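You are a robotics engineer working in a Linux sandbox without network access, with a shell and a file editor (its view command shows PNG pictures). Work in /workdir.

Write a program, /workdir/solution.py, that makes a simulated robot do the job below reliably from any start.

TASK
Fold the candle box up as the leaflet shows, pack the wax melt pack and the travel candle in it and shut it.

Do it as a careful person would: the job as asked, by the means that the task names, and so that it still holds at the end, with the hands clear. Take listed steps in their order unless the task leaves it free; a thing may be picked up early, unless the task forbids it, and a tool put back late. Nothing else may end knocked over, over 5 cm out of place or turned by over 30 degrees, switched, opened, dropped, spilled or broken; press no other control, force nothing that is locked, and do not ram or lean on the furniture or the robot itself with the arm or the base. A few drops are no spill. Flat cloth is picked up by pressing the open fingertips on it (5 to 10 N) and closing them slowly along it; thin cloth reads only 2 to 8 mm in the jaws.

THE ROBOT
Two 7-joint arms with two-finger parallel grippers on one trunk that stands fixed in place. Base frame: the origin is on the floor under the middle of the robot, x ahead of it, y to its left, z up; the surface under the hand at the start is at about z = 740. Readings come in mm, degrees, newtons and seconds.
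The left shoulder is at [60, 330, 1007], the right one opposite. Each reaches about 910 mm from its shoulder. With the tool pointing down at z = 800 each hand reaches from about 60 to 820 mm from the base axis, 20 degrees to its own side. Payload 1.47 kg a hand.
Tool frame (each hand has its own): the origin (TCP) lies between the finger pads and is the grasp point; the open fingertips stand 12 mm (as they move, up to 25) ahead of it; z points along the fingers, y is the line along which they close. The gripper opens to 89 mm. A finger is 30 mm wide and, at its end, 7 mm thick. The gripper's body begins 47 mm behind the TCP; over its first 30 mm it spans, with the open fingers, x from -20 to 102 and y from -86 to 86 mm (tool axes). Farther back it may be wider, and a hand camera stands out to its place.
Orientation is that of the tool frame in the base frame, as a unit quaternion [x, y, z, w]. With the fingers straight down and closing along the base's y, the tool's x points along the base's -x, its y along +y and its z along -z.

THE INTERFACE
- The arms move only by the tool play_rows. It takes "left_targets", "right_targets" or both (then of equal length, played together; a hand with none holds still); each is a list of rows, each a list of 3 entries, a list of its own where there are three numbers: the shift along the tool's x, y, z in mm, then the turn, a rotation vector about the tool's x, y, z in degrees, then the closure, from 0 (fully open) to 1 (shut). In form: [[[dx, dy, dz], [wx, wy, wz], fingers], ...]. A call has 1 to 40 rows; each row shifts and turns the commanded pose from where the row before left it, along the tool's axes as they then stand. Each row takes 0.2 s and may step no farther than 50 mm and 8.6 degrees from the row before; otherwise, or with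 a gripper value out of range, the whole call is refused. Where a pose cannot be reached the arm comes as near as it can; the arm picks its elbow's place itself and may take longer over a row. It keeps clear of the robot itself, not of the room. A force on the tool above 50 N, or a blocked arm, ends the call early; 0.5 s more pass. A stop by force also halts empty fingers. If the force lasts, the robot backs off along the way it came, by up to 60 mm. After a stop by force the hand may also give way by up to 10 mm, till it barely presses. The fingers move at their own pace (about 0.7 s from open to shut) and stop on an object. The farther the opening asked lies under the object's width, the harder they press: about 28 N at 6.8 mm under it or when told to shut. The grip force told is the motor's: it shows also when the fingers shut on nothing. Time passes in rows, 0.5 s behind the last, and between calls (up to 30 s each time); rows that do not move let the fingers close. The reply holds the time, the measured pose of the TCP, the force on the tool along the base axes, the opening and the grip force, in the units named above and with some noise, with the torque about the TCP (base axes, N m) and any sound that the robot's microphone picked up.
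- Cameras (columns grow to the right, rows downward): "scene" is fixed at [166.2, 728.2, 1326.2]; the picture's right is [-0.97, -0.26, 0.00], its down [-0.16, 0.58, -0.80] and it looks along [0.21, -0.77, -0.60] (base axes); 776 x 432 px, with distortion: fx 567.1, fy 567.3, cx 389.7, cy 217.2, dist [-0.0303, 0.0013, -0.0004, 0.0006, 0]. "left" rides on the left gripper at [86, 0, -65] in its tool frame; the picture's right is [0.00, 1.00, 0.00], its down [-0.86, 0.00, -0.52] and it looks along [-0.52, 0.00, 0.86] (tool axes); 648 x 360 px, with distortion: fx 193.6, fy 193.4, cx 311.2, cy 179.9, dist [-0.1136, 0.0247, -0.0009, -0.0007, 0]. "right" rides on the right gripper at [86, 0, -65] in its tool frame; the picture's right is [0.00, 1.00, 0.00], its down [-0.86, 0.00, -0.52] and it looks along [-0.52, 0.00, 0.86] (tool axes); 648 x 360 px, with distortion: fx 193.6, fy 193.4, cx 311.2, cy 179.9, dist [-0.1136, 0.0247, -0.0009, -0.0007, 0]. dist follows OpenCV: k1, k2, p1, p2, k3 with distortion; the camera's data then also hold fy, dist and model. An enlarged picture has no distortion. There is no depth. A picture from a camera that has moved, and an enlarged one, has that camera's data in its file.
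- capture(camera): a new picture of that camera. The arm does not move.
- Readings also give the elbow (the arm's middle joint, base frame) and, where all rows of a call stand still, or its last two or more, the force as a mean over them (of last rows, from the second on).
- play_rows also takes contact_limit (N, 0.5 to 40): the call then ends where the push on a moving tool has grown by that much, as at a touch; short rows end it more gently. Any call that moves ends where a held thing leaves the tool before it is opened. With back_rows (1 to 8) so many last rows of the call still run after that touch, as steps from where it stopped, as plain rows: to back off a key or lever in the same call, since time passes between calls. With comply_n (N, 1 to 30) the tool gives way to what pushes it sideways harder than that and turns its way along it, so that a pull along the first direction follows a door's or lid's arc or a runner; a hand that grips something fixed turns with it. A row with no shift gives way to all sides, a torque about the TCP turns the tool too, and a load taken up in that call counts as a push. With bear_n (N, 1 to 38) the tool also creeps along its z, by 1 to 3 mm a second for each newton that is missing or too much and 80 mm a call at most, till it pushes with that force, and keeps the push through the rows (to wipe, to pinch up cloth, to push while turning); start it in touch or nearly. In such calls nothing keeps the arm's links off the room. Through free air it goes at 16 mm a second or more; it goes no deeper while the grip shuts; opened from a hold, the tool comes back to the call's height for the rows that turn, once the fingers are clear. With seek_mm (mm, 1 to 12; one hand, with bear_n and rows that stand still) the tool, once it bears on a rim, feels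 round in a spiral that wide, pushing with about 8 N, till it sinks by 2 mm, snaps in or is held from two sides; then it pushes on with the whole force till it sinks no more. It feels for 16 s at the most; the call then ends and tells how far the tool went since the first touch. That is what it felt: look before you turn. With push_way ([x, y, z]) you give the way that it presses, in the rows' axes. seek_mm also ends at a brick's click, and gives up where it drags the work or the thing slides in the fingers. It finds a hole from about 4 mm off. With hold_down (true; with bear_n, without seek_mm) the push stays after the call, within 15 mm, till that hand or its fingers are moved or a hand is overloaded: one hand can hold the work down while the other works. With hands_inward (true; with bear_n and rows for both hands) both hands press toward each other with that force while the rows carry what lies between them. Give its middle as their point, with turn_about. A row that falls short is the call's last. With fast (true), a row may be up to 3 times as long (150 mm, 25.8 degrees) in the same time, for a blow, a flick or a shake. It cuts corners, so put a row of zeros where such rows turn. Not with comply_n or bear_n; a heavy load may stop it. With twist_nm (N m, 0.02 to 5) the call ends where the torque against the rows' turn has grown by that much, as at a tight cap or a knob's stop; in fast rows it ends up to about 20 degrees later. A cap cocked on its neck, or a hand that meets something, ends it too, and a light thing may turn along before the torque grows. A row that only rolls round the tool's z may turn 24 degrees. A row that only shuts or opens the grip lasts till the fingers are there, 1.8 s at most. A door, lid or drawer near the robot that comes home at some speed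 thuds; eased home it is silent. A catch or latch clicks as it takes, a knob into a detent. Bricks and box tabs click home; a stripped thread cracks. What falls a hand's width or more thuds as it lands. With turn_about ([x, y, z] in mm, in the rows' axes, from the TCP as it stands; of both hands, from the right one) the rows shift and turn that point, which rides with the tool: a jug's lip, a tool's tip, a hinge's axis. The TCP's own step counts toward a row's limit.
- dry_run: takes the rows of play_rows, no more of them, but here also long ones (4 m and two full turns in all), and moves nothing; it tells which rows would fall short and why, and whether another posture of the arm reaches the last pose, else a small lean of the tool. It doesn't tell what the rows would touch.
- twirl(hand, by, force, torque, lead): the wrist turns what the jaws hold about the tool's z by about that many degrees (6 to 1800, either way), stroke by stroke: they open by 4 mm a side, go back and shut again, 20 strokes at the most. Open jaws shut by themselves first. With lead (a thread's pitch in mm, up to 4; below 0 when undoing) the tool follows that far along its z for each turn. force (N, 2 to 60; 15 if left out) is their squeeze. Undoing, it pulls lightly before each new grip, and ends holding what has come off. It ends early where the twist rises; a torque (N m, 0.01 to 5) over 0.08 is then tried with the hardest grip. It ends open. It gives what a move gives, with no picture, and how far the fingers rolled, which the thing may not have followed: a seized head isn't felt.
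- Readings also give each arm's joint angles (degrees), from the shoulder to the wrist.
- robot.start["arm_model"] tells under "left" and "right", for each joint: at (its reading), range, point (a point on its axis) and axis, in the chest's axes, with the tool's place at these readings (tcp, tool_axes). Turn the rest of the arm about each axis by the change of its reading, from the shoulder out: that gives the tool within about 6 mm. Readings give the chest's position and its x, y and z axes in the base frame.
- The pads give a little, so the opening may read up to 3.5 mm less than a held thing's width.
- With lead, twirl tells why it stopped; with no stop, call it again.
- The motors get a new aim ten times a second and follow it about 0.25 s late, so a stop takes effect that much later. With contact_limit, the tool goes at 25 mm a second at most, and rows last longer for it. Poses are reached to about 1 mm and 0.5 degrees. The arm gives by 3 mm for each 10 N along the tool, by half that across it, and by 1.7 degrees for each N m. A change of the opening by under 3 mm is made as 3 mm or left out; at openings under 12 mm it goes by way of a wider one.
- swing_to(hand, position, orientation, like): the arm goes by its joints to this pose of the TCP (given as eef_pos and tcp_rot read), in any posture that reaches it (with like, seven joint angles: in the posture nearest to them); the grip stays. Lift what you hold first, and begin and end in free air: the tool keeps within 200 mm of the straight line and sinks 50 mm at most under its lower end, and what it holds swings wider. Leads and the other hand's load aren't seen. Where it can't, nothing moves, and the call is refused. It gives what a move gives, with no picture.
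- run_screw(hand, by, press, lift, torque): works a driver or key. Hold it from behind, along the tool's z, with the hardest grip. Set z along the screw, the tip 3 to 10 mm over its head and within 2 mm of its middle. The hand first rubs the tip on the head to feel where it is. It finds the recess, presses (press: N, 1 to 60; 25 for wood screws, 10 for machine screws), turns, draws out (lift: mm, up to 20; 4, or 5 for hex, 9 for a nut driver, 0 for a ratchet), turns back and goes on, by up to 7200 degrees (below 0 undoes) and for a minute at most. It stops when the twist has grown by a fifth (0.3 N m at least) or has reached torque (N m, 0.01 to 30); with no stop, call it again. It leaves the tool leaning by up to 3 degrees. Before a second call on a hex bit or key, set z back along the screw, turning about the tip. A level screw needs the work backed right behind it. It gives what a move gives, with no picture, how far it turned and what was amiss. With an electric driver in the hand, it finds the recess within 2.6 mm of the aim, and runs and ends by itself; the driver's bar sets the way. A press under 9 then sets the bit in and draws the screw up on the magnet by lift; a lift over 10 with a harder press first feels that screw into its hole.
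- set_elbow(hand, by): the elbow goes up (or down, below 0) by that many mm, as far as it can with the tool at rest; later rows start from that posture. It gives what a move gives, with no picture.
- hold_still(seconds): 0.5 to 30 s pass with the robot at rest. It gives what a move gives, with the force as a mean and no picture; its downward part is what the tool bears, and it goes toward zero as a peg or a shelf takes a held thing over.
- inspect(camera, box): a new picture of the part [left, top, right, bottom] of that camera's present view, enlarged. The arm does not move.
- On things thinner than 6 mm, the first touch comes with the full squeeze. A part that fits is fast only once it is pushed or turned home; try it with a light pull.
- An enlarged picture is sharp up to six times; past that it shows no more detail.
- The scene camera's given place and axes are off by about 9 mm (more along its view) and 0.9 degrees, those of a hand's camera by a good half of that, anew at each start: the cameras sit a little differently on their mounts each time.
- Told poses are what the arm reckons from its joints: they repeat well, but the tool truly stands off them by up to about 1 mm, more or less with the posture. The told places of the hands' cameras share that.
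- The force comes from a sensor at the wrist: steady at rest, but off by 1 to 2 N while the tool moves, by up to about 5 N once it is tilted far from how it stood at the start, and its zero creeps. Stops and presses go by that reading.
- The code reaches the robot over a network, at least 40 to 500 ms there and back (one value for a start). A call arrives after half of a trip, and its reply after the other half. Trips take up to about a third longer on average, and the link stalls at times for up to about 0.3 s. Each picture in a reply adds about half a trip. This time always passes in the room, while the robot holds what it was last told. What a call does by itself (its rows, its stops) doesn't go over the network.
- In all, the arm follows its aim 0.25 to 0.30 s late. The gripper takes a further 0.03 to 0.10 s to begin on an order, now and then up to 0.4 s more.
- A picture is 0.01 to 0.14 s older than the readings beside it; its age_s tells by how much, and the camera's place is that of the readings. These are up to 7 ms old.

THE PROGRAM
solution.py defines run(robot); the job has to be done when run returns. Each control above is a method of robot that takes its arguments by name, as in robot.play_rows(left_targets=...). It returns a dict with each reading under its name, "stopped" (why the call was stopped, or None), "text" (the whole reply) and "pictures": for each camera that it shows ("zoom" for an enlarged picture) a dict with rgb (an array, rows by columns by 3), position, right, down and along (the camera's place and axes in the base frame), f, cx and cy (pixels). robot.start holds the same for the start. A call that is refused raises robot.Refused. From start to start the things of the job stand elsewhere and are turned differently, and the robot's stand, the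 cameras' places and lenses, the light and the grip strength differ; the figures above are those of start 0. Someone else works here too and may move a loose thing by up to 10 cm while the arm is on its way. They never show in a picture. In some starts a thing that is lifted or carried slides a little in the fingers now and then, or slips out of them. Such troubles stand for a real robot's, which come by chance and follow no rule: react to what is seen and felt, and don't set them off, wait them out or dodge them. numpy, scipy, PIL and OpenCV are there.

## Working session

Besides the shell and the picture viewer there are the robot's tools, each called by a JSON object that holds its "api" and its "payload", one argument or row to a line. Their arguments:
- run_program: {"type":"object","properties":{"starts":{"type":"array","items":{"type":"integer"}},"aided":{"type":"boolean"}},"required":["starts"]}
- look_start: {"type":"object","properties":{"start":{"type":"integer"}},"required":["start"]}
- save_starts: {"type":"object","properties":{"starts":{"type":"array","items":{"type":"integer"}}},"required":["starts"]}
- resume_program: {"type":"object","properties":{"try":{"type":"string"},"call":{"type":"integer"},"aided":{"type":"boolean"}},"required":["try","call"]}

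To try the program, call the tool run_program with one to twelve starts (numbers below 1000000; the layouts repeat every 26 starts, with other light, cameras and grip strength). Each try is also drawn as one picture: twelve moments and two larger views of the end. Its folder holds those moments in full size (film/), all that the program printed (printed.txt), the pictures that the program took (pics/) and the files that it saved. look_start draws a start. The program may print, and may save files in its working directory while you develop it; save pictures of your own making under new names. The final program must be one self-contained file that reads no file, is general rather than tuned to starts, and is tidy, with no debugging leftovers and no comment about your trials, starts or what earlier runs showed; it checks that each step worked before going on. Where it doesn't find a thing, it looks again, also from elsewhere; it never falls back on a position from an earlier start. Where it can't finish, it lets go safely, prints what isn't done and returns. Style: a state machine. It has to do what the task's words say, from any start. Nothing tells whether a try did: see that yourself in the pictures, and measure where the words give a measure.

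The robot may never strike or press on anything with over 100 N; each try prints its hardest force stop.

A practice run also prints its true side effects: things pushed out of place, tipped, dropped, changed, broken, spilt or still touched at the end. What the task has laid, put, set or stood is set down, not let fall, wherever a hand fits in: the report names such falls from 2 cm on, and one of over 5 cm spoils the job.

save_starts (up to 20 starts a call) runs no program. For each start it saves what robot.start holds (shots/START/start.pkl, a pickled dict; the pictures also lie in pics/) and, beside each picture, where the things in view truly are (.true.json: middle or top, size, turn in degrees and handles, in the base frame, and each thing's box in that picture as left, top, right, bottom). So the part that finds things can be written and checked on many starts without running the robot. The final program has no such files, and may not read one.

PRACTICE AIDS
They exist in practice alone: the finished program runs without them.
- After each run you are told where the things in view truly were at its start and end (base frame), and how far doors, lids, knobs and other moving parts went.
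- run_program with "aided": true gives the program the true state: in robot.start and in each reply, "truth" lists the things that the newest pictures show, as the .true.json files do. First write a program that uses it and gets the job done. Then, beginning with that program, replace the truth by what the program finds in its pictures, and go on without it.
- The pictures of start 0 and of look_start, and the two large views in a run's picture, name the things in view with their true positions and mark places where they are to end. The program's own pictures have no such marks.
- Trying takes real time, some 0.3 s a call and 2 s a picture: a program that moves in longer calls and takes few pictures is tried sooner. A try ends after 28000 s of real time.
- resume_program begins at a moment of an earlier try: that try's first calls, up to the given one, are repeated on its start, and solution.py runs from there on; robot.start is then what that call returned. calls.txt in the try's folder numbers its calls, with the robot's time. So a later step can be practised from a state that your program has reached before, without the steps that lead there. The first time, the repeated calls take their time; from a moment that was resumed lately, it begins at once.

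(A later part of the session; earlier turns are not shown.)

```bash
cd /workdir; cat dev/lid.py; echo ------; cat dev/shut.py; echo -----; cat runs/045_start8/solution.py; echo ----; cat dev/cam.py dev/sheet.py dev/last.sh; cat solution.py
```

```text
from core import *
HF=A(0,-65,0)
def lidframe(a,b=0.,tilt=0.):
    T=rx(tilt); return HF+T@(A(0,64+39*cosd(a),1.3+39*sind(a))-HF),T@A(0,cosd(a+b),sind(a+b)),T@A(0,-sind(a+b),cosd(a+b))
def Fw(s,w,tilt=0,back=0,dz=0):
    T=rx(tilt); return s.at(HF+T@(A(20,-60.5,16+back)-HF)+dz*UP,T@tool(180),w)
def Wg(s,sg,w,tilt,a,th=0,back=0):
    B,e,n=lidframe(a,0,tilt); d=cosd(th)*sg*X_+sind(th)*n; u=cosd(10)*e+sind(10)*d
    return s.at(B+sg*64.4*X_+80*e+22*d+back*u,frame(-u,d),w)
def lidnow(s): return s.now('BW')+.7*s.now('LID')
def roll(s,sg,tilt,a,peak=106,wait=2):
    K=s.K; B,e,n=lidframe(a,0,tilt); P=lambda w,t,back=0: Wg(s,sg,w,tilt,a,t,back)
    for x,y in((0,20),(20,60),(60,peak)):
        s.mv(K,*[P(0,t) for t in np.arange(y,x,-6)[::-1]]); s.st('roll %d M=%.0f'%(y,torque(s,K,B+sg*64.4*X_)@e))
    s.call('hold_still',seconds=wait); s.st('held M=%.0f'%(torque(s,K,B+sg*64.4*X_)@e))
    s.mv(K,*[P(0,t) for t in np.linspace(peak,58,8)],*[P(30,58)]*3,P(30,58,90)); s.st('wing')
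def lid_stage(s):
    F,K=s.F,s.K
    s.swing(F,Fw(s,34,0,100),[Fw(s,0),Fw(s,0,45)])
    s.mv(F,Fw(s,34,0,40)); s.mv(F,Fw(s,34),step=12); s.mv(F,Fw(s,0),Fw(s,0)); s.st('grabbed %.1f'%s.last[F+'_grip_width'])
    s.mv(F,*[Fw(s,0,t) for t in np.arange(5,46,5)]); s.st('tilted')
    P=lambda *a: Wg(s,-1,*a)
    s.swing(K,P(60,43,0,0,90),[P(0,45,0),P(0,0,92),P(0,20,52),P(0,20,52,55),P(0,20,52,106)])
    s.mv(K,P(60,43,0,0,10),step=20); s.mv(K,*[P(0,43,0)]*3); s.st('pinch %.1f'%s.last[K+'_grip_width'])
    def both(t0,a0,t1,a1,n):
        q=list(zip(np.linspace(t0,t1,n+1),np.linspace(a0,a1,n+1)))[1:]
        s.play({F:[Fw(s,0,t) for t,a in q],K:[P(0,t,a) for t,a in q]}); s.st('both %d %d M=%.0f'%(t1,a1,torque(s,F,HF+rx(t1)@A(0,129,1.3))[0]))
    both(45,0,25,20,5); both(25,20,5,55,7); both(5,55,5,92,8); s.call('hold_still',seconds=3); s.st('held')
    both(5,92,20,53,8); roll(s,-1,20,53); a=lidnow(s)
    s.mv(K,P(60,20,a,90,90),Wg(s,1,60,20,a,90,90),Wg(s,1,60,20,a,45,90),Wg(s,1,60,20,a,0,90))
    s.mv(K,Wg(s,1,60,20,a,0,10),step=20); s.mv(K,*[Wg(s,1,0,20,a)]*3); s.st('pinch %.1f'%s.last[K+'_grip_width'])
    roll(s,1,20,a); a=lidnow(s); s.snap('a',(0,80,80),130)
    def Q(w,tilt,a,th=0,back=0):
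        B,e,n=lidframe(a,0,tilt); u=cosd(th)*e+sind(th)*n
        return s.at(B+118*e+(8+back)*u,frame(-u,-X_),w)
    s.mv(K,Wg(s,1,60,20,a,90,90),Q(60,20,a,0,55)); s.mv(K,Q(60,20,a,0,10),step=20); s.mv(K,*[Q(0,20,a)]*3); s.st('pinch %.1f'%s.last[K+'_grip_width'])
    q=np.linspace(20,0,6)[1:]; s.play({F:[Fw(s,0,t) for t in q],K:[Q(0,t,a,20-t) for t in q]})
    s.mv(F,*[Fw(s,34)]*3,Fw(s,34,0,60),s.at(A(20,-220,150),tool(180),34)); s.st('F off')
    C=lambda w,th,back=0: Q(w,0,np.interp(th,[20,100],[a,18]),th,back)
    s.mv(K,*[C(0,t) for t in np.linspace(20,100,14)]); s.st('flap peak'); s.call('hold_still',seconds=2)
    s.mv(K,*[Q(0,0,x,t) for x,t in zip(np.linspace(18,a,9),np.linspace(100,54,9))],*[Q(40,0,a,54)]*3,Q(40,0,a,54,70)); s.st('flap')
    s.snap('a',(0,80,80),130)
------
from lid import *
def pack(s):
    F,K=s.F,s.K
    for h,name,w,goal,cam in((K,'wax melt pack',50,(-24,5),-90),(F,'travel candle',54,(33,5),180)):
      for attempt in range(2):
        s.locate(); t=s.truth[name]; c=s.B.T@(A(*t['centre'])-s.o)
        a=180 if w==54 else (t['yaw']-s.yaw+90+180)%180-180
        R=tool(a); P=lambda z,o,c=c,R=R: s.W(A(c[0],c[1],z),R,G(o),(0,0,tipz(w)))
        s.swing(h,P(130,80),[P(8,80)]); s.mv(h,P(45,80)); s.mv(h,P(8,80),step=15); s.mv(h,*[P(8,w-4)]*4); s.st('grip %.1f %.1f'%(s.last[h+'_grip_width'],s.last[h+'_gripper_force']))
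        f0=s.force(h); s.mv(h,*[P(57,w-4)]*4,step=13); s.st('weight %s %.1f'%(s.force(h)-f0,s.last[h+'_grip_width']))
        if s.last[h+'_grip_width']<w-2.5: continue
        Q=lambda z,o: P(z,o,A(*goal),tool(cam))
        s.mv(h,P(57,w-4,A(min(c[0],-185),c[1])),P(57,w-4,A(-180,5),tool(cam)),Q(57,w-4)); s.st('over'); s.mv(h,Q(22,w-4),step=15); s.mv(h,Q(8,w-4),contact_limit=3,step=3); s.st('down %s'%s.where(h,w))
        p,R=s.cmd[h]; s.mv(h,*[(p,R,G(w+6))]*3); s.mv(h,Q(90,w+6),step=20)
        s.mv(h,Q(190,w+6),s.at(A(0,(250 if h==K else -170),220),tool(cam),60)); s.st('packed')
        log(name,s.B.T@(A(*s.truth[name]['centre'])-s.o)); break
def lidpt(a,b,sx,x,d=0.):
    B,e,n=lidframe(a,b); return B+sx*e+d*n+x*X_
def Kv(s,a,b,off,lam,gap=0.,w=80):
    R=rx(-lam)@tool(90,15,180); P=lidpt(a,b,86,15-off,-1.3-gap)
    return s.W(P,R,G(w),(-15,np.sign(R[:,1]@X_)*w/2,tipz(w)))
def Fp(s,phi,x,d=20,sx=76):
    R=tool(180,25,0); return s.W(lidpt(90,90-phi,sx,x,d),rx(15)@R,1,(15,0,TIP))
def wings_in(s):
    F,K=s.F,s.K; s.locate(); a,b=s.now('BW'),s.now('LID')
    RF=rx(35)@tool(180,0,0)
    s.swing(F,s.at(A(45,-58,130),RF,0),[s.at(A(45,-58,40),RF,0),Fp(s,52,105),Fp(s,26,60)]); s.hold(F,(45,-57),RF,10,z=46)
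    w=Kv(s,a,b,19,50,25); s.swing(K,(w[0]+s.B@A(0,110,90),w[1],w[2]),[w,Kv(s,90,0,19,44),Kv(s,90,60,0,35)]); s.mv(K,(w[0]+s.B@A(0,70,20),w[1],w[2]),w)
    s.mv(K,Kv(s,a,b,19,50),step=8); s.st('behind')
    if abs(s.now('BW')-a)>15: return
    s.mv(K,*[Kv(s,x,b,19,l) for x,l in zip(np.linspace(a,92,14),np.linspace(50,44,14))]); s.st('A up')
    s.mv(K,*[Kv(s,92,x,19,44) for x in np.linspace(b,38,7)]); s.st('B 38')
    s.mv(K,*[Kv(s,92,38,19,44,-1)]*2); s.mv(F,s.at(A(60,-80,65),RF,0),s.at(A(125,-80,80),RF,0)); s.rise(F,90); s.st('F off')
    s.mv(F,Fp(s,52,105)); s.mv(F,Fp(s,52,83),step=10); s.st('F beside')
    if 'reach' in s.last['text']: return
    for o in (12,6,0,-4):
        s.play({K:[Kv(s,92,38,o,44,-1)]*2,F:[Fp(s,52,62.5+o)]*2},step=4); s.st('in %d'%o)
    for phi in (46,41,36,31,26):
        s.play({K:[Kv(s,91,89-phi,-4,min(44,phi+2),-1)]*2,F:[Fp(s,phi,58.5)]*2},step=4); s.st('phi %d'%phi)
    s.play({K:[Kv(s,91,63,12,28,-1)]*2,F:[Fp(s,26,80)]*2},step=4); s.st('wings free'); s.mv(F,Fp(s,26,110),Fp(s,26,110,-70,130))
    s.snap('a',(0,0,60),100); return True
def flap_in(s,x=25):
    F,K=s.F,s.K
    s.mv(K,Kv(s,91,63,50,28,-1),step=8); s.st('K aside')
    s.locate(); a=s.now('BW'); phi=180-a-s.now('LID'); R=tool(180,8,-90)
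    def V(phi,w,s2=80,up=0): return s.at(lidpt(90,90-phi,s2,x,-1.3)+up*UP,R,w,Y_)
    s.mv(F,V(phi,75,85,50)); s.mv(F,V(phi,75,85,-2),step=8); s.st('F on lid')
    p,Rk=s.cmd[K]; s.mv(K,(p+s.B@A(-10,40,50),Rk,1)); s.st('K off')
    RK=tool(90,35,90); T=lambda y,z: s.W(A(x,y,z),RK,1,(-15,0,TIP))
    s.mv(K,T(110,110),T(85,24)); s.mv(K,T(65,24),step=5); s.st('K behind')
    s.mv(F,*[V(phi,w,82,-2) for w in (65,55,45,45,45)]); s.st('jaws')
    way=(s.cmd[F][1].T@s.B@Y_).tolist()
    s.mv(F,*[(*s.cmd[F],s.grip[F])]*10,bear_n=9,push_way=way); s.st('bear %s'%s.where(F,45,Y_))
    for z in (70,63,57,52):
        p,Rf=s.cmd[F]; q=(p+UP*(z-s.where(F,45,Y_)[2]),Rf,s.grip[F])
        s.mv(F,q,q,q,step=3,bear_n=9,push_way=way); s.st('z %d %s'%(z,s.where(F,45,Y_)))
    p,Rf=s.cmd[F]; s.mv(F,(p+s.B@A(0,-14,2),Rf,s.grip[F]),step=5); s.st('back'); s.rise(F,90); s.st('F up')
    R=tool(180); s.mv(F,s.at(A(0,-42,85),R,0)); s.mv(F,s.at(A(0,-42,60),R,0),s.at(A(0,-42,45),R,0),step=5); s.st('pressing')
    s.mv(F,*[(*s.cmd[F],1)]*10,bear_n=12); s.st('pressed %s'%s.where(F,0))
    s.mv(F,*[(*s.cmd[F],1)]*10,bear_n=22); s.st('pressed %s'%s.where(F,0))
    s.rise(F,150); s.st('F clear'); s.mv(K,T(95,40),T(150,150)); s.call('hold_still',seconds=5); s.st('clear'); s.snap('a',(0,0,40),80)
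def flap_in(s,N=14):
    F,K=s.F,s.K
    p,Rk=s.cmd[K]; s.mv(K,(p+s.B@A(-10,40,50),Rk,s.grip[K])); s.st('K off'); s.locate()
    R=tool(-90,8,90); P=lambda y,z: s.W(A(0,y,z),R,1,(-15,0,TIP))
    RK=tool(90,35,90); T=lambda y,z: s.W(A(0,y,z),RK,1,(-15,0,TIP))
    s.play({K:[T(110,110),T(85,32)],F:[P(-90,130),P(-85,56)]}); s.mv(K,T(64,32),step=5); s.st('K behind')
    s.mv(F,P(-70,54),P(-62,52),P(-56,54),P(-50,58),P(-45,62),step=3); s.st('folded')
    way=(s.cmd[F][1].T@s.B@Y_).tolist(); tip=lambda: s.tip(F,(-15,0,TIP))
    s.mv(F,*[(*s.cmd[F],1)]*8,bear_n=N,push_way=way); s.st('bear %s'%tip())
    for z in (56,50,43):
        p,Rf=s.cmd[F]; q=(p+UP*(z-tip()[2]),Rf,1)
        s.mv(F,q,q,q,step=2,bear_n=N,push_way=way); s.st('z %d %s'%(z,tip()))
    y=tip()[1]; yk=s.tip(K,(-15,0,TIP))[1]
    s.play({F:[P(y-12,46)]*2,K:[T(yk+10,32)]*2},step=4); s.st('back'); s.rise(F,70); s.st('F up')
    R=tool(-90); s.mv(F,s.at(A(0,y+3,85),R,0)); s.mv(F,s.at(A(0,y+3,62),R,0),s.at(A(0,y+3,41),R,0),step=4); s.st('pressing')
    s.mv(F,*[(*s.cmd[F],1)]*6,bear_n=12); s.st('pressed %s'%s.where(F,0))
    s.rise(F,150); s.st('F clear'); s.mv(K,T(95,40),T(150,150)); s.mv(F,s.at(A(0,-200,200),R,0)); s.snap('a',(0,0,40),80)
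    for i in range(2): s.call('hold_still',seconds=15); s.st('clear'); log(s.ang())
def flap_in(s,N=11):
    F,K=s.F,s.K
    p,Rk=s.cmd[K]; s.mv(K,(p+s.B@A(-10,40,50),Rk,s.grip[K])); s.st('K off'); s.locate()
    R=tool(-90,8,90); P=lambda y,z: s.W(A(0,y,z),R,1,(-15,0,TIP))
    RK=tool(90,30,90); T=lambda y,z: s.W(A(0,y,z),RK,1,(-15,0,TIP))
    s.play({K:[T(110,110),T(85,36)],F:[P(-100,130),P(-64,105)]}); s.mv(K,T(61,36),step=4); s.st('K behind')
    tip=lambda h=F: s.tip(h,(-15,0,TIP))
    s.mv(F,P(-63,74),step=8); s.st('above')
    for z,y in ((68,57),(64,50),(60,41)):
        s.play({F:[P(-63,z)]*2,K:[T(y,36)]*2},step=2.5); s.st('fold %s %s'%(tip(),tip(K)))
    way=(s.cmd[K][1].T@s.B@-Y_).tolist()
    s.mv(K,*[(*s.cmd[K],1)]*8,bear_n=N,push_way=way,hold_down=True); s.st('bear %s %s'%(tip(),tip(K)))
    for z in (54,48,42):
        s.mv(F,*[P(-63,z)]*2,step=2); s.st('z %d %s'%(z,tip()))
    y=tip()[1]; yk=tip(K)[1]; s.snap('a',(0,-50,40),60)
    s.play({F:[P(y-10,46)]*2,K:[T(yk+2,36)]*2},step=4); s.st('back'); s.rise(F,70); s.st('F up')
    if s.now('FL')<80: return
    R=tool(-90); s.mv(F,s.at(A(0,y+3,85),R,0)); s.mv(F,s.at(A(0,y+3,62),R,0),s.at(A(0,y+3,41),R,0),step=4); s.st('pressing')
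    s.mv(F,*[(*s.cmd[F],1)]*6,bear_n=12); s.st('pressed %s'%s.where(F,0))
    s.rise(F,150); s.st('F clear'); s.mv(K,T(95,40),T(150,150)); s.mv(F,s.at(A(0,-200,200),R,0)); s.snap('a',(0,0,40),80)
    for i in range(2): s.call('hold_still',seconds=15); s.st('clear'); log(s.ang())
-----
import sys; sys.path.insert(0,'/workdir/dev')
from core import *
def run(robot):
    s=Job(robot); s.setbox((431,9),180); F,K=s.F,s.K; s.st('begin')
    def bear(h,f,way,n=6,**k):
        p,R=s.cmd[h]; s.mv(h,*[(p,R,1)]*n,bear_n=f,push_way=(R.T@s.B@A(*way)/np.linalg.norm(way)).tolist(),**k); s.st('bear %d %s'%(f,s.where(h,0)))
    R=tool(180); s.mv(F,*[s.at(A(-33,-50,4.5),R,0)]*3,step=3); s.st('low %s'%s.where(F,0))
    bear(F,13,(0,-1,0),10)
    bear(F,32,(0,-.35,-1),12,hold_down=True)
    p,Rk=s.cmd[K]; s.mv(K,*[(p,Rk,G(26))]*3); s.st('let go %s'%s.where(F,0)); s.mv(K,(p+A(0,0,75),Rk,G(26))); s.st('%s'%s.where(F,0))
    s.locate()
    R=tool(90,33,0); Z=lambda z: s.at(A(52,-60.5,z),R,0)
    s.mv(K,Z(75),Z(52)); s.st('above %s'%s.where(K,0))
    for f in (20,30,38,38): bear(K,f,(0,0,-1),10)
    s.mv(K,Z(100),step=10); s.st('off')
    p,R=s.cmd[F]; s.mv(F,(p+s.B@A(0,12,18),R,1),step=4); s.st('back'); s.rise(F,120); s.st('rolled'); s.snap('a',(0,-50,30),70)
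----
import numpy as np, cv2, json, pickle
def load(path):
    d=json.load(open(path.replace('.png','.json'))); d={k:(np.array(v,float) if isinstance(v,list) else v) for k,v in d.items()}
    d['rgb']=cv2.imread(path)[:,:,::-1].copy(); return d
def proj(c,P):
    P=np.asarray(P,float); Q=(P-c['position'])@np.array([c['right'],c['down'],c['along']]).T
    z=np.maximum(Q[...,2],1e-3); x=Q[...,0]/z; y=Q[...,1]/z
    if 'dist' in c:
        k1,k2,p1,p2,k3=c['dist']; r=x*x+y*y; f=1+k1*r+k2*r*r+k3*r**3
        x,y=x*f+2*p1*x*y+p2*(r+2*x*x),y*f+p1*(r+2*y*y)+2*p2*x*y
    return np.stack([c['f']*x+c['cx'],c.get('fy',c['f'])*y+c['cy']],-1)
def warp(c,P):
    uv=proj(c,P).astype(np.float32)
    return cv2.remap(c['rgb'],uv[...,0],uv[...,1],cv2.INTER_LINEAR)
import sys,glob,os
from PIL import Image
d=sorted(glob.glob('/workdir/runs/*'),key=os.path.getmtime)[-1]
pat=sys.argv[1] if len(sys.argv)>1 else 'zoom'; n=int(sys.argv[2]) if len(sys.argv)>2 else 9; cols=int(sys.argv[3]) if len(sys.argv)>3 else 3
fs=sorted(glob.glob(d+'/pics/*%s*.png'%pat))[-n:]; print([os.path.basename(f) for f in fs])
W=1260//cols; ims=[Image.open(f).convert('RGB') for f in fs]; ims=[i.resize((W,int(W*i.height/i.width))) for i in ims]; H=max(i.height for i in ims)
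S=Image.new('RGB',(W*cols,H*((len(ims)+cols-1)//cols)))
for k,i in enumerate(ims): S.paste(i,(k%cols*W,k//cols*H))
S.save('/tmp/sheet.png')
d=$(ls -dt /workdir/runs/* | head -1); echo $d; sed -E 's/ +/ /g; s/\[ /[/g; s/([0-9])\. /\1 /g; s/([0-9])\.\]/\1]/g' $d/log.txt | cut -c1-${1:-200}; tail -5 $d/printed.txt
import sys; sys.path.insert(0,'/workdir/dev')
from shut import *
def run(robot):
    s=Job(robot); s.setbox((432.8,25),183.2); F,K=s.F,s.K; s.st('begin')
    s.mv(K,Kv(s,91,63,18,28,-1),*[Kv(s,91,71,18,22,-1)]*3,step=4); s.st('phi 20')
    flap_in(s)
```

```bash
cd /workdir; for r in 025 026 045 046 049 051; do echo "=== $r"; cat runs/${r}_start8/solution.py | head -30; cat runs/${r}_start8/log.txt | cut -c1-200; done
```

```text
=== 025
import sys; sys.path.insert(0,'/workdir/dev')
from core import *
def run(robot):
    b=Job(robot)
    b.precrease_near(); b.fold_side(1); b.precrease_far((430,10,180)); b.fold_side(-1); b.locate(); b.st('end')
locate [436.   -4.3] 169.5 5
swing left cost 1.1 [ 55.3 -11.1 -10.1 129.1  -2.2  61.8 126. ] [ 49.2 -11.   -4.3 129.1  -1.   61.9 124.7] [-0.4  0.4 -0.3] None
swing right cost 2.1 [ 36.2  18.2  -5.9 102.2   5.   62.8 128.6] [ 37.9  18.4  -7.9 102.    5.8  63.  128. ] [-0.1  0.1 -0.1] None
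#8 t24 hold L [ 90.2 -19.8   2.4] [ 3.7 -3.9 14.7] R [-85.4  25.1 148.6] [-0.   0.1  0. ]  box([-1.1  0.5  2. ] yaw+0 tilt0) 
locate [436.6  -4.8] 169.6 6
#13 t34 edge z0=1.5 r=3.0 f=4.4 L [ 90.7 -20.    2.4] [ 3.3 -3.5 14.5] R [-77.7  25.8   0.1] [-4.4  0.2  0. ]  box([0.6 0.3 2. ] yaw-1 tilt0) 
#14 t40 lifted L [ 90.1 -19.7   2.4] [ 2.4 -3.  15.4] R [-23.7  25.1 122.9] [-0.   0.2 -0.2] RS=4 FW=1 BW=1 LS=1 RW=1 box([-0.6  1.1  6. ] yaw-1 tilt4) 
#17 t50 precreased L [ 92.2 -20.9  58.2] [ 0.3  0.3 -0.5] R [-95.5  25.4  88.2] [-0.1 -0.1 -0.1] RS=9 LS=1 FW=1 box([-0.4  0.1  2. ] yaw+0 tilt0) 
#22 t60 hold L [126.5 -10.4  94.1] [-0.2  0.3  0. ] R [-33.7   3.1   3.6] [ 7.3  7.7 30.1] LS=1 FW=1 RS=9 box([-2.  -2.2  1. ] yaw+0 tilt0) 
locate [438.8  -3.3] 169.6 6
#26 t71 peak L [43.7 -4.6 23.4] [ 3.6 -0.1  3.8] R [-34.6   3.1   3.8] [ 3.4  4.4 28.8] RS=132 LS=1 box([-2.9 -1.8  1. ] yaw+0 tilt0) 
#27 t82 held L [43.2 -4.5 23.3] [ 2.4 -0.2  3. ] R [-35.4   3.2   3.6] [ 2.5  3.7 28.4] RS=133 LS=1 box([-2.9 -1.8  1. ] yaw+0 tilt0) 
#30 t87 folded L [87.9 -4.5 72.5] [-0.1  0.3 -0.1] R [-35.5   3.1   3.6] [ 2.3  3.5 28.2] LS=1 RS=79 box([-2.9 -1.8  1. ] yaw+0 tilt0) 
#31 t88 side done L [87.2 -5.  72.3] [-0.1  0.3 -0.2] R [-30.    7.2  58.7] [ 0.2  0.  -0.2] RS=79 LS=1 box([-2.9 -1.8  2. ] yaw+0 tilt0) 
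locate [442.2  -2.3] 169.7 6
#36 t96 pinched 2.8 L [74.3 -9.6 11.3] [-0.3  0.2 -0.1] R [-117.9   61.7  112.8] [-0.   0.1 -0.1] RS=76 LS=1 RW=1 box([2.2 0.1 2. ] yaw+0 tilt0) 
#37 t99 slid L [74.7 -9.7 11.4] [-0.3  0.6  1.1] R [-117.2   94.   112.7] [-0.1  0.1 -0.1] RS=76 LS=1 RW=1 box([3. 0. 1.] yaw+0 tilt0) 
#40 t105 hold L [73.5 -9.6 11.5] [-2.  -0.   1.5] R [-90.   26.2   4.7] [ 4.   2.9 15.6] RS=76 LBE=1 box([2. 0. 2.] yaw+0 tilt0) 
#41 t110 lifted L [ 36.2 -10.1  97.8] [ 9.6 -5.2  4.4] R [-92.5  26.6   6.4] [ 0.5  2.5 14.1] RS=81 LS=29 LBE=1 BW=3 LW=6 LID=8 box([-14.  -0.  48.] yaw+0 tilt37) 
#47 t123 precreased L [ 92.1 -10.1  81.1] [-0.2  0.2 -0.3] R [-89.1  26.6  70.3] [-0.1  0.1 -0.2] RS=76 LS=10 LBE=1 FW=1 LW=2 box([2. 0. 2.] yaw+0 tilt0) 
#52 t132 hold L [31.5 -4.   2.6] [ 7.8 -8.2 29.3] R [-123.4   10.1   92.2] [ 0.1  0.1 -0.1] RS=76 FW=1 LS=10 LBE=1 RW=1 box([1. 2. 1.] yaw+0 tilt0) 
locate [429.    8.3] 179.9 6
#56 t143 peak L [30.1 -4.7  2.5] [ 6.6 -7.1 28.3] R [-45.8   6.6  24. ] [-5.9  1.9  4. ] LS=134 RS=76 LBE=-0 LFE=-1 LW=1 box([0.  0.3 1. ] yaw+0 tilt0) 
#57 t154 held L [29.9 -4.5  2.5] [ 6.4 -7.  29.5] R [-45.7   6.7  23.8] [-5.8  1.9  3.9] LS=135 RS=76 LBE=-2 LFE=-2 LW=1 box([-1.   0.3  1. ] yaw+0 tilt0) 
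#60 t160 folded L [29.8 -4.3  2.5] [ 6.2 -6.7 28.9] R [-85.    5.8  69.9] [-0.3 -0.3 -0.6] RS=76 LS=80 LBE=-1 LFE=-1 RW=1 box([-1.   1.3  1. ] yaw+0 tilt0) 
#61 t161 side done L [30.7 -6.2 62.8] [-0.4  0.2  0.4] R [-85.4   5.5  70.2] [-0.   0.1  0.1] LS=80 RS=76 LBE=-1 LFE=-1 LW=1 box([-1.   0.3  2. ] yaw+0 tilt0) 
locate [430.    7.5] 180.1 6
#62 t161 end L [31.6 -7.2 62.8] [-0.4  0.2  0.4] R [-84.5   5.1  70.2] [0.  0.1 0.1] LS=80 RS=76 LBE=-1 LFE=-1 LW=1 box([-0.  -0.5  2. ] yaw-0 tilt0) 
=== 026
import sys; sys.path.insert(0,'/workdir/dev')
from core import *
def run(robot):
    b=Job(robot); b.locate(); b.rise(b.F,110); b.rise(b.K,110)
    b.ears(-1); b.ears(1); b.front_up(); b.roll()
locate [430.    7.5] 180.1 6
#8 t175 hold L [ 60.7 -94.6 110.2] [0.2 0.4 0.1] R [ -1.3 126.3  -1.1] [ 5.6  2.  20.4] LBE=-1 LW=1 RW=1 RS=76 LS=80 box([-0.  -0.5  2. ] yaw-0 tilt0) 
locate [429.9   7.4] 180.1 7
#12 t181 pinch 2.8 L [ 73.2 -92.9  20. ] [-0.4  0.  -0.2] R [ -1.5 126.3  -1.1] [ 5.5  2.1 20.3] LBE=-1 LW=1 RW=1 RS=78 box([-0.1 -0.6  2. ] yaw-0 tilt0) 
#13 t186 peak L [ 53.4 -35.5  24.1] [-0.6 -1.4  0.1] R [ -1.9 126.2  -1. ] [ 5.2  1.8 20. ] RFE=142 RS=78 LBE=-1 LW=1 RW=1 box([-0.1 -0.6  2. ] yaw-0 tilt0) 
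#15 t196 ear L [ 56.8 -65.8  96.8] [ 0.1  0.4 -0.1] R [ -1.8 126.2  -0.8] [ 4.1  2.1 19.5] LBE=-1 LW=1 RW=1 RFE=82 RS=78 box([-0.1 -0.6  2. ] yaw-0 tilt0) 
#18 t204 pinch 3.1 L [-73.1 -92.1  20.5] [-0.1  0.5  2. ] R [ -1.9 126.1  -0.8] [ 3.9  2.2 19.6] LBE=-1 LW=1 RW=1 LS=78 box([-0.1 -0.6  2. ] yaw-0 tilt0) 
#19 t209 peak L [-53.8 -36.6  24.1] [-0.9 -3.8  1.9] R [ -1.9 125.9  -0.8] [ 3.7  1.9 19.2] LFE=142 LS=79 LBE=-1 LW=1 RW=1 RFE=82 box([-0.1 -0.6  2. ] yaw-0 tilt0) 
#21 t219 ear L [-56.1 -64.8  97.2] [ 0.6  0.3 -0.2] R [ -2.  125.9  -0.8] [ 3.7  2.1 19.1] LBE=-1 LW=1 RW=1 LFE=84 LS=78 RFE=82 box([-0.1 -0.6  2. ] yaw-0 tilt0) 
#22 t221 ears done L [-56.6 -64.6  96.8] [ 0.4  0.3 -0.1] R [  0.9 127.8  56.4] [ 0.   0.2 -0.3] LFE=84 LBE=-1 RW=1 LW=1 LS=78 RFE=82 box([-0.1 -0.6  2. ] yaw-0 tilt0) stopped in row 3 (right hand): t
#27 t232 hold L [  -1.2 -125.3   -2. ] [ 4.5 -0.4 20. ] R [ 60.2  95.3 110.4] [-0.2  0.2 -0.1] LFE=84 RFE=82 LS=78 RS=78 RW=1 box([-0.1 -0.6  2. ] yaw-0 tilt0) 
locate [430.   8.] 180.0 6
#31 t238 pinch 2.8 L [  -1.1 -124.7   -2. ] [ 4.3 -0.4 19.8] R [72.8 92.9 20.2] [-0.   0.4  2.8] LFE=84 RW=1 RFE=82 RS=78 LS=78 box([-0.  0.  2.] yaw+0 tilt0) 
#32 t243 peak L [  -1.1 -124.5   -2. ] [ 4.1 -0.1 20. ] R [53.  35.  24.6] [-1.3 -0.6  2.1] RBE=142 RS=78 FW=-0 LFE=83 RFE=82 LS=78 RW=1 LBE=-1 box([1. 0. 2.] yaw+0 tilt0) 
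#34 t254 ear L [  -1.1 -124.5   -2. ] [ 4.3 -0.1 19.8] R [56.3 65.8 96.5] [-0.2  0.5  0. ] LFE=83 RFE=82 RBE=83 RS=78 LS=78 RW=1 box([1. 0. 2.] yaw+0 tilt0) 
#37 t262 pinch 3.1 L [  -1.1 -124.5   -2. ] [ 4.1 -0.3 19.4] R [-73.6  92.4  19.9] [2.3 0.5 2.6] LFE=83 RFE=82 LW=1 LS=77 RBE=83 RS=78 box([-0.  0.  2.] yaw+0 tilt0) 
#38 t267 peak L [  -1.3 -124.5   -2. ] [ 4.  -0.2 19.5] R [-54.1  35.5  24.2] [-0.5  2.4  1.3] LBE=142 LS=78 LFE=83 RFE=82 RBE=83 LW=1 RS=78 box([-0.  0.  2.] yaw+0 tilt0) 
#40 t278 ear L [  -1.4 -124.6   -2. ] [ 3.7 -0.2 19.6] R [-57.1  64.6  95.5] [-0.   0.2  0.1] LFE=83 RFE=82 LBE=83 LS=78 RBE=83 RS=78 LW=1 box([-0.  0.  2.] yaw+0 tilt0) 
#41 t280 ears done L [   1.6 -125.4   55.9] [-0.1 -0.   0. ] R [-57.4  64.5  95.4] [-0.   0.3  0. ] LBE=83 RFE=82 LFE=83 LS=78 RBE=83 LW=1 RS=78 box([-0.  0.  2.] yaw+0 tilt0) stopped in row 3 (left h
#46 t294 hold L [   0.8 -129.6  117. ] [ 0.2  0.2 -0.2] R [-2.1 32.7 10.2] [ 8.1  5.4 28.1] RBE=83 LBE=83 RS=78 LS=78 RFE=82 LFE=83 RW=1 box([-2.  0.  1.] yaw+0 tilt0) 
locate [432.    8.5] 180.1 6
#53 t307 edge z0=0.2 r=3.3 f=4.5 L [  -0.2 -116.6   -1.1] [-0.  -4.5  2.1] R [-1.7 32.8 10.2] [ 4.9  3.9 26.1] RBE=83 LBE=83 RFE=82 LFE=83 RS=78 LS=78 RW=1 box([-1.  -0.5  1. ] yaw+1 tilt0) 
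#54 t312 lifted L [  -0.2 -103.6   39.2] [-0.2  0.   0.1] R [-2.2 32.3 10.4] [ 4.8  3.7 27.6] RBE=83 LBE=83 RFE=82 LFE=83 RS=78 LS=78 RW=1 box([-2.  -0.5  1. ] yaw+1 tilt0) 
#55 t316 pushed L [ -0.6 -43.6  63.6] [0.  0.3 0.1] R [-2.5 32.1 10.4] [ 3.7  3.2 26.7] RBE=83 LBE=83 RFE=82 LFE=83 RS=78 LS=78 RW=1 box([-2.  -0.5  1. ] yaw+1 tilt0) 
#56 t318 front up L [  -0.3 -104.3  108.9] [-0.2  0.3 -0.1] R [-2.6 32.  10.4] [ 3.6  2.9 26.2] RBE=83 LBE=83 RS=78 LS=78 RFE=82 LFE=83 RW=1 box([-2.  -1.5  1. ] yaw+1 tilt0) 
#57 t320 behind L [  -0.7 -152.7   45.3] [-0.1 -0.1  0. ] R [-2.7 32.  10.2] [ 3.2  2.8 26.5] RBE=83 LBE=83 RS=78 LS=78 RFE=82 LFE=83 box([-2.  -1.5  1. ] yaw+1 tilt0) 
#58 t324 upright L [ -0.8 -74.3  68.4] [0.1 0.3 0. ] R [-3.  31.8 10.2] [ 2.9  2.5 26.2] RBE=83 LBE=83 RFE=82 LFE=83 RS=78 LS=78 RW=1 box([-2.  -1.5  1. ] yaw+1 tilt0) 
#59 t327 f30 L [ -1.  -76.9  65.8] [0.2 0.4 0.3] R [-3.1 31.7 10.2] [ 2.5  2.3 25.7] RBE=83 LBE=83 RFE=82 LFE=83 RS=78 LS=78 RW=1 box([-2.  -1.5  1. ] yaw+1 tilt0) 
#60 t329 f60 L [ -1.3 -63.6  55.4] [0.1 0.3 0.2] R [-3.2 31.7 10.2] [ 3.9  2.8 28.8] RBE=83 LBE=83 RFE=82 LFE=83 RS=78 LS=78 RW=1 box([-3.  -1.5  1. ] yaw+1 tilt0) 
#61 t331 f90 L [ -1.2 -59.1  40. ] [0.1 0.1 0.3] R [-3.3 31.6 10.2] [ 3.7  2.7 28.9] RBE=83 LBE=83 RFE=82 LFE=83 RS=78 LS=78 RW=1 box([-3.  -1.5  1. ] yaw+1 tilt0) 
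#63 t333 down L [ -1.  -55.2  33.2] [-0.  -0.1  0.1] R [-3.9 31.6 10.4] [ 3.2  2.5 28.2] RBE=83 LBE=83 RFE=82 LFE=83 RS=78 LS=78 RW=1 box([-3.  -1.5  1. ] yaw+1 tilt0) 
#64 t335 ps15 w34.7/35.3 L [ -1.4 -49.   34.6] [-0.  -0.1 -0.1] R [-4.  31.5 10.4] [ 3.1  2.4 28.1] RBE=83 LBE=83 RFE=82 LFE=83 RS=78 LS=78 RW=1 box([-3.  -1.5  1. ] yaw+1 tilt0) 
#65 t336 ps30 w32.3/31.8 L [ -1.5 -49.4  28.3] [0.  0.  0.3] R [-4.1 31.5 10.4] [ 3.   2.3 28.1] RBE=83 LBE=83 RFE=82 LFE=83 RS=78 LS=78 RW=1 box([-3.  -1.5  1. ] yaw+1 tilt0) 
#66 t338 ps45 w28.3/28.0 L [ -1.1 -51.6  22.7] [-0.3  0.1  0.3] R [-4.2 31.5 10.4] [ 2.9  2.2 27.9] RBE=83 RFE=82 LBE=83 LFE=83 RS=78 LS=78 RW=1 box([-3.  -1.5  1. ] yaw+1 tilt0) 
#67 t340 ps60 w22.9/23.1 L [ -1.2 -54.6  18.1] [-0.1  0.4  0.2] R [-4.2 31.5 10.4] [ 2.8  2.1 27.8] RFE=82 RBE=83 LFE=83 LBE=83 RS=78 LS=78 RW=1 box([-3.  -1.5  1. ] yaw+1 tilt0) 
#68 t341 ps72 w17.9/17.8 L [ -1.4 -56.3  15.5] [0.  0.1 0. ] R [-4.3 31.4 10.4] [ 2.6  2.1 27.8] RFE=82 LFE=83 RBE=83 LBE=83 RS=78 LS=78 RW=1 box([-3.  -1.5  1. ] yaw+1 tilt0) 
#69 t343 ps82 w13.3/13.3 L [ -1.1 -58.1  14.6] [-0.1  0.4  0. ] R [-4.3 31.4 10.4] [ 2.6  2.  27.6] RFE=82 LFE=83 RBE=83 LBE=83 RS=78 LS=78 RW=1 box([-3.  -1.5  1. ] yaw+1 tilt0) 
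#70 t344 shut 0.0 L [ -1.3 -60.1  12.8] [-0.1  0.1  0.4] R [-4.4 31.4 10.4] [ 2.4  1.9 27.6] RFE=82 LFE=83 RBE=83 LBE=83 RS=78 LS=78 RW=1 box([-3.  -1.5  1. ] yaw+1 tilt0) 
#71 t346 open L [ -1.2 -61.   13.6] [0.  0.1 0.1] R [-4.4 31.4 10.4] [ 2.3  1.9 27.6] RFE=82 LFE=83 RBE=83 LBE=83 RS=78 LS=78 RW=1 box([-3.  -1.5  1. ] yaw+1 tilt0) 
#72 t348 rolled L [ -1.  -61.   95.9] [-0.2  0.3  0. ] R [-4.2 31.4 10.4] [ 2.1  1.9 27.3] RBE=83 LBE=82 RS=78 LS=78 RFE=82 LFE=83 RW=1 box([-3.  -1.5  1. ] yaw+1 tilt0) 
=== 045
import sys; sys.path.insert(0,'/workdir/dev')
from core import *
def run(robot):
    s=Job(robot); s.setbox((431,9),180); F,K=s.F,s.K; s.st('begin')
    def bear(h,f,way,n=6,**k):
        p,R=s.cmd[h]; s.mv(h,*[(p,R,1)]*n,bear_n=f,push_way=(R.T@s.B@A(*way)/np.linalg.norm(way)).tolist(),**k); s.st('bear %d %s'%(f,s.where(h,0)))
    R=tool(180); s.mv(F,*[s.at(A(-33,-50,4.5),R,0)]*3,step=3); s.st('low %s'%s.where(F,0))
    bear(F,13,(0,-1,0),10)
    bear(F,32,(0,-.35,-1),12,hold_down=True)
    p,Rk=s.cmd[K]; s.mv(K,*[(p,Rk,G(26))]*3); s.st('let go %s'%s.where(F,0)); s.mv(K,(p+A(0,0,75),Rk,G(26))); s.st('%s'%s.where(F,0))
    s.locate()
    R=tool(90,33,0); Z=lambda z: s.at(A(52,-60.5,z),R,0)
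    s.mv(K,Z(75),Z(52)); s.st('above %s'%s.where(K,0))
    for f in (20,30,38,38): bear(K,f,(0,0,-1),10)
    s.mv(K,Z(100),step=10); s.st('off')
    p,R=s.cmd[F]; s.mv(F,(p+s.B@A(0,12,18),R,1),step=4); s.st('back'); s.rise(F,120); s.st('rolled'); s.snap('a',(0,-50,30),70)
#0 begin F[1.3 5.8 1.3] K[-1.3 -2.4  6.7] RS=90 LFE=89 IW=114 WT=49 FW=89 RBE=83 LS=86 RFE=90 LBE=82 box[-1 -4  0  1  0] 
#1 low [-33.8 -48.3   6.9] F[1.2 7.2 4.2] K[-1.4 -3.3  7.5] IW=122 WT=56 FW=91 box[-1 -5  0  1  0] 
#2 bear 13 [-32.3 -53.9   6.1] F[ 2.4 12.1  3.4] K[-2.6 -7.1  6. ] IW=120 WT=59 box[ -1 -10   1   3   0] 
#3 bear 32 [-33.7 -54.9   2.5] F[10.5 13.6 29.1] K[-4.1 -9.   4.2] IW=118 WT=62 LS=87 box[ -1 -11   0   3   0] 
#4 let go [-36.4 -58.8   2.3] F[ 8.1  7.2 30.5] K[0.4 0.  1.6]  box[ -3 -15   0   3   0] 
#5 [-36.5 -58.8   2.3] F[ 8.2  7.1 30.5]  box[ -3 -15   0   3   0] 
locate [434.5  24. ] 182.9 6
#7 above [ 52.6 -56.6  47.7] F[ 7.8  6.9 29.8] K[-1.3  0.9  1.7]   
#8 bear 20 [ 52.7 -56.8  44. ] F[ 7.4  6.1 29.8] K[ 3.1  6.4 19.2] IW=99 WT=81  heard: click, click
#9 bear 30 [ 52.6 -57.1  43.5] F[ 6.3  5.6 29.8] K[ 6.7 10.8 31.4] IW=94 FW=89 WT=86  
#10 bear 38 [ 52.4 -57.3  43.2] F[ 6.8  4.9 31.8] K[ 7.  12.3 37.4] IW=91 WT=88 LS=89  
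#11 bear 38 [ 52.3 -57.6  43.1] F[ 6.6  4.8 31.7] K[ 6.4 11.  37.4]   
#12 off F[ 8.   4.8 32.9]   
#13 back F[-1.3 -0.6  3.6]   
resync left [  1.3  15.7 -20.2] None
#15 rolled    
=== 046
import sys; sys.path.insert(0,'/workdir/dev')
from lid import *
def run(robot):
    s=Job(robot); s.setbox((433,25),183); F,K=s.F,s.K
    s.mv(K,s.at([0,200,220],s.Rb(K),60)); s.locate(); s.st('begin')
    lid_stage(s)
locate [433.2  24.9] 183.1 7
#2 begin  WT=89 LFE=90 LS=89 IW=90 FW=89 LBE=82 RS=89 RBE=83  
swing left cost 0.3 [ 47.7  -1.2 -12.6 133.6  -0.4  47.6  38.5] [ 43.6  -1.4  -8.5 133.8  -0.3  47.6  38.4] [-0.5  0.6 -0.1] None
#7 grabbed 9.4  IW=92  
#8 tilted   box[ -1 -20  46   0  45] 
swing right cost 2.2 [ 10.7  16.9 -12.7 101.4  48.5  85.  -24.3] [ 10.1  16.8 -11.9 101.2  48.2  84.8 -24. ] [-0.4  0.6  0.4] None
#11 pinch 2.8 F[-0.1 -0.2  1.3] K[-0.7  1.5 -0.3] LW=-2 LID=20 BW=-22 box[ -1 -21  48   2  46] 
#12 both 25 20 M=-338 F[ 0.1 -3.6  2.8] K[-0.4  3.8 -0.4] BW=-1 box[-2 -9 31  2 27] 
#13 both 5 55 M=-359 F[ 0.  -4.6  3.2] K[-0.9  6.2  0. ] LID=25 BW=31 box[-3 -3  9  2  6] 
#14 both 5 92 M=-160 F[-0.8 -3.3  0.7] K[0.8 4.4 0.9] LID=19 RBE=88 LBE=88 BW=76 box[-1 -3  5  2  4] 
#15 held F[-1.  -3.5  0.5] K[1.  3.9 0.8]  box[-1 -3  5  2  4] 
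#16 both 20 53 M=-279 F[-0.3 -2.7  0.4] K[-0.1  2.9  0.9] LW=-1 LID=7 RBE=85 LBE=85 BW=49 box[-2 -4 21  1 19] 
#17 roll 20 M=-171 F[ 0.3 -2.9  0.8] K[-0.2  3.4  1.5] LW=18 box[-2 -4 21  1 19] 
#18 roll 60 M=-167 F[-0.  -2.7  0.8] K[-0.8  3.6  1.7] LW=59 LID=0 BW=54 box[-2 -4 22  1 19] 
#19 roll 106 M=-114 F[ 1.  -2.3  0.5] K[-1.9  2.8  1.1] LW=105 LID=-2 BW=56 box[-1 -4 22  1 19] 
#20 held M=-103 F[ 1.2 -2.   0.9] K[-1.8  2.8  1.3]  box[ 0 -4 22  1 19] 
#21 wing  LW=59 BW=39 LID=10 box[-1 -3 22  0 19] 
#24 pinch 3.1 F[-0.2 -1.9  1. ] K[-0.3  2.6  0.7] LID=5 BW=43 box[-1 -4 22  0 19] 
#25 roll 20 M=147 F[-1.  -0.8  0.5] K[0.4 2.2 1.1] RW=20 LID=3 BW=45 box[-1 -4 22  0 19] 
#26 roll 60 M=125 F[-0.4 -1.2  1.3] K[0.4 1.8 0.2] RW=60 box[ 0 -3 22  0 19] 
#27 roll 106 M=76 F[-0.5 -1.1  0.5] K[0.1 1.6 0. ] RW=106 box[-1 -4 22  0 19] 
#28 held M=71 F[-0.3 -1.1  0.4] K[-0.   1.6  0. ]  box[ 0 -3 22  0 19] 
#29 wing F[ 0.3 -0.1  1. ] RW=59 BW=40 LID=9 box[-1 -3 22  0 20] 
#34 pinch 2.8  FL=-3 RFE=90 box[-1 -3 22  0 20] 
#36 F off  FL=14 LID=21 BW=33 LBE=83 RBE=83 WT=86 box[0 3 2 0 2] 
#37 flap peak  FL=94 LID=24 box[ 1 14 35  0 33] 
#39 flap  FL=52 LID=16 box[2 2 1 0 0] 
=== 049
import sys; sys.path.insert(0,'/workdir/dev')
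from shut import *
def run(robot):
    s=Job(robot); s.setbox((431,23),183); F,K=s.F,s.K
    s.rise(K,260); s.st('begin')
    pack(s)
    if wings_in(s): flap_in(s)
#1 begin  FL=55 RW=59 LW=59 WT=86 FW=89 RFE=90 IW=93 LFE=90 BW=44 RBE=85 box[-2 -2  1  0  0] 
locate [433.  25.] 183.0 3
swing right cost 1.2 [ 11.1  21.4   0.6 101.5  -0.3  57.1 -35.1] [  9.6  21.5   2.3 101.3  -0.8  57.1 -34.9] [ 0.4 -0.3  0.5] None
#7 grip 49.7 8.9  LBE=85  
#8 weight [ 0.1  0.4 -1.1] 49.7 K[-0.1  0.4 -1.3]   
#9 over K[-0.3  0.4 -1.3] LS=89 RS=89  
#11 down [-24.2   4.5  10.6]    stopped in row 5 (right hand): the force on the tool changed by as much as was asked; the commanded pose now l
#14 packed K[ 0.2  0.9 -0.4]   
wax melt pack [-23.8   4.3  15. ]
locate [432.9  25.3] 183.1 4
swing left cost 2.5 [27.  31.5 -2.8 86.2  1.7 62.3 26.9] [27.7 31.8 -3.7 85.8  2.  62.6 26.7] [ 0.1 -0.7 -0.1] None
#20 grip 53.9 17.9    
#21 weight [ 0.1  0.2 -0.7] 53.9    
#22 over    
#24 down [32.3  5.  11.3]    stopped in row 5 (left hand): the force on the tool changed by as much as was asked; the commanded pose now li
#27 packed    
travel candle [32.1  4.6 17. ]
locate [432.8  25. ] 183.2 4
swing left cost 3.5 [-37.6 -26.7  58.3 149.2  72.7  57.8 -25.6] [-34.6 -24.7  55.7 149.4  71.4  55.8 -25. ] [-0.3  0.3 -0.1] None
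#33 hold F[ 3.8 -0.2 10.7]   
swing right cost 1.4 [ 13.4  24.3 -29.5 109.3  48.1  92.3  44.4] [ 10.2  23.8 -25.8 109.1  47.   91.5  45.3] [ 0.  -0.2 -0.1] None
#37 behind F[ 3.2 -0.5 10. ]   
#38 A up F[ 3.2 -0.4 10. ] K[-0.1  1.  -0.6] LID=6 LBE=89 BW=88  
#39 B 38 F[ 2.8 -0.1  9.8] K[0.4 1.3 0.5] LID=40 BW=91  
resync left [-0.2 -0.3 -2.4] None
#43 F off K[-0.3  1.   0.1]   
#45 F beside K[-0.1  1.   0.2] RBE=90  
#46 in 12 K[-1.9  0.7 -0.2] LW=65 RW=66 box[ 1 -3  0  0  0] 
#47 in 6 F[ 2.4 -0.4  0. ] K[-3.1  1.   0.8] RW=83 LW=75 box[ 2 -3  0  0  0] 
#48 in 0 F[ 5.1 -1.1  1.4] K[-4.9  1.  -0.4] RW=98 LW=88 box[ 2 -3  0  0  0] 
#49 in -4 F[ 6.4 -1.   2.2] K[-6.6  1.2 -0.9] RW=105 LW=105 box[ 0 -3  0 -1  0] 
#50 phi 46 F[4.6 0.4 1.7] K[-6.1  1.1 -1.1] LID=42 box[ 0 -3  0  0  0] 
#51 phi 41 F[ 3.9 -0.1  1.3] K[-4.7  1.2 -0.1] LID=46 box[ 0 -4  0  0  0] 
#52 phi 36 F[ 4.3 -0.4  0.9] K[-5.4  0.7  0.5] LID=51 box[ 0 -4  0  0  0] 
#53 phi 31 F[ 4.1 -0.7  0.7] K[-4.7  1.1  0.7] LID=56 box[ 0 -5  0  0  0] 
#54 phi 26 F[ 3.6 -0.2 -0.1] K[-4.   0.5  1.2] LID=61 box[ 1 -5  0  0  0] 
#55 wings free K[0.8 0.9 2.1] LID=63 LW=86 RW=86 box[-4 -7  0  1  0] stopped in row 7 (right hand): the held thing left the tool; the commanded pose is now the measured one
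#59 K aside K[0.3 1.  0.4]  box[-11  -7   0   2   0] 
locate [443.1  33.1] 184.6 4
#62 F on lid F[-0.4  0.7  1.1]   
#63 K off F[-0.4  0.5  1.3]   
#65 K behind    
#66 jaws F[ 2.8 -1.5 10.1] K[-0.9  2.9 -0.4] FL=76 BW=81 LID=68 box[-1 -3  0 -1  0] 
#67 bear [23.  -2.6 83.7] F[ 5.  -7.7 17.1] K[-1.4  4.4 -0.5] FL=79 RBE=88 box[-1 -3  2 -1  1] 
#68 z 70 [24.9  2.5 63.6] F[ 0.4 -5.9  4.3] K[-0.7  4.  -0.6] FL=119 BW=84 LID=76  
#69 z 63 [24.5  3.7 63.3] F[ 1.4 -7.   4.6] K[-1.   5.5 -0.6]   
#70 z 57 [23.8  4.1 58.5] F[ 0.4 -7.7  6.8] K[-1.4  6.6 -0.6] LID=78 box[-2  1  1  0  0] 
#71 z 52 [23.5  4.5 53.1] F[ 1.7 -9.   9.7] K[-1.5  7.  -0.6] FL=115 LID=81 box[-2  2  1 -1  0] 
#72 back F[-1.2 -2.1  3.3] K[-1.3  2.5 -0.5] FL=109 BW=88  
resync left [-1.5 -3.6 -2.7] stopped in row 3 (left hand): the held thing left the tool; the comman
#75 F up K[-0.6  1.1 -0.6] BW=85 FL=76 LID=78 box[-1 -2  0 -1  0] 
#77 pressing F[ 1.5 -0.9  6. ] FL=15 BW=88 LID=90 box[-12  -2   0  -2   0] 
#78 pressed [ -0.3 -41.4  41.3] F[ 3.  -1.8  9.7] FL=-31 LID=93 box[-12  -2   0  -2   0] 
#79 pressed [ -0.6 -41.5  34.2] F[ 7.4 -3.7 21.6] FL=-69 LID=97 box[-12  -2   0  -2   0] 
resync left [-0.6  0.2 -7.9] None
#81 F clear  FL=-64 box[-12  -2   0  -2   0] 
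#83 clear  FL=-16 LID=90 box[-12  -2   0  -2   0] 
=== 051
import sys; sys.path.insert(0,'/workdir/dev')
from shut import *
def run(robot):
    s=Job(robot); s.setbox((432.8,25),183.2); F,K=s.F,s.K; s.st('begin')
    s.mv(K,Kv(s,91,63,18,28,-1),*[Kv(s,91,71,18,22,-1)]*3,step=4); s.st('phi 20')
    flap_in(s)
#0 begin K[-0.5  0.9  0.4] LID=62 LW=86 LS=89 FL=55 WT=86 BW=91 IW=93 FW=89 RW=86 RS=89 box[-4 -7  0  1  0] 
#1 phi 20 K[0.5 0.6 2.7] LID=71 box[-5 -7  0  1  0] 
#2 K off   box[-5 -7  0  1  0] 
locate [437.   32.2] 183.7 5
#5 K behind K[-0.2  1.2 -0.3]  box[ 0 -5  0  0  0] 
#6 above F[-0.3 -0.4  1. ] FL=61 LID=69 box[ 0 -5  0  0  0] 
#7 fold [  0.2 -63.7  67.4] [-0.5 58.1 35.7] F[-0.3 -2.2  1.8] K[-0.1  4.  -0.1] FL=77 box[ 0 -7  0  0  0] 
#8 fold [  0.2 -64.1  63.5] [-1.  52.9 35.7] F[-0.4 -4.   2.1] K[-0.3  6.2  0.5] FL=97 LID=71 box[ -1 -12   0   0   0] 
#9 fold [ -0.2 -67.7  59.5] [-1.9 49.2 35.6] F[ -0.3 -10.    3.8] K[ 0.3 13.9  2.4] FL=100 LID=72 box[ -2 -16   0   0   0] 
#10 bear [ -0.2 -67.8  59.3] [-1.9 49.4 35.5] F[ -0.3 -10.    3.8] K[-1.1 10.4  1. ]  box[ -2 -16   0   0   0] 
#11 z 54 [ -0.2 -68.5  53.8] F[ -0.7 -10.8   3.5] K[-0.2 12.   1.7] FL=97 BW=89 LID=77 box[ -2 -16   0   0   0] 
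#12 z 48 [ -0.1 -69.   47.6] F[ -0.8 -10.9   2.9] K[-0.8 11.   1.2] FL=94 LID=81 box[ -2 -16   0   0   0] 
#13 z 42 [ -0.1 -68.9  41.9] F[ -0.4 -10.5   3.9] K[-0.  12.   1.7] FL=91 BW=86 LID=86 box[ -2 -16   0   0   0] 
#16 back  RBE=89 box[  1 -20   0   0   0] 
#17 F up   box[  1 -20   0   0   0] 
#19 pressing F[  1.4 -16.1   6.2] K[ 0.1 14.1  2.4] FL=87 LID=92 box[-1 -9  0  0  0] 
#20 pressed [ -1.6 -76.5  42.1] F[  3.1 -17.9  11.3] K[-0.3 14.3  2.4]  box[-1 -9  0  0  0] 
resync left [-1.2 -8.9 -5.7] None
#22 F clear  LID=90 box[  1 -28   0  -1   0] 
#26 clear  LBE=89 RFE=90 box[  1 -28   0  -1   0] 
{'lid': 90.1, 'left lid wing': 86.7, 'left side': 88.8, 'lid flap': 88.2, 'wall top': 86.2, 'back wall': 86.5, 'inner wall': 92.7, 'front wall': 89.2, 'right lid wing': 86.7, 'right side': 88.8, 'righ
#27 clear   box[  1 -28   0  -1   0] 
{'lid': 90.1, 'left lid wing': 86.7, 'left side': 88.8, 'lid flap': 88.2, 'wall top': 86.2, 'back wall': 86.5, 'inner wall': 92.7, 'front wall': 89.2, 'right lid wing': 86.7, 'right side': 88.8, 'righ
```

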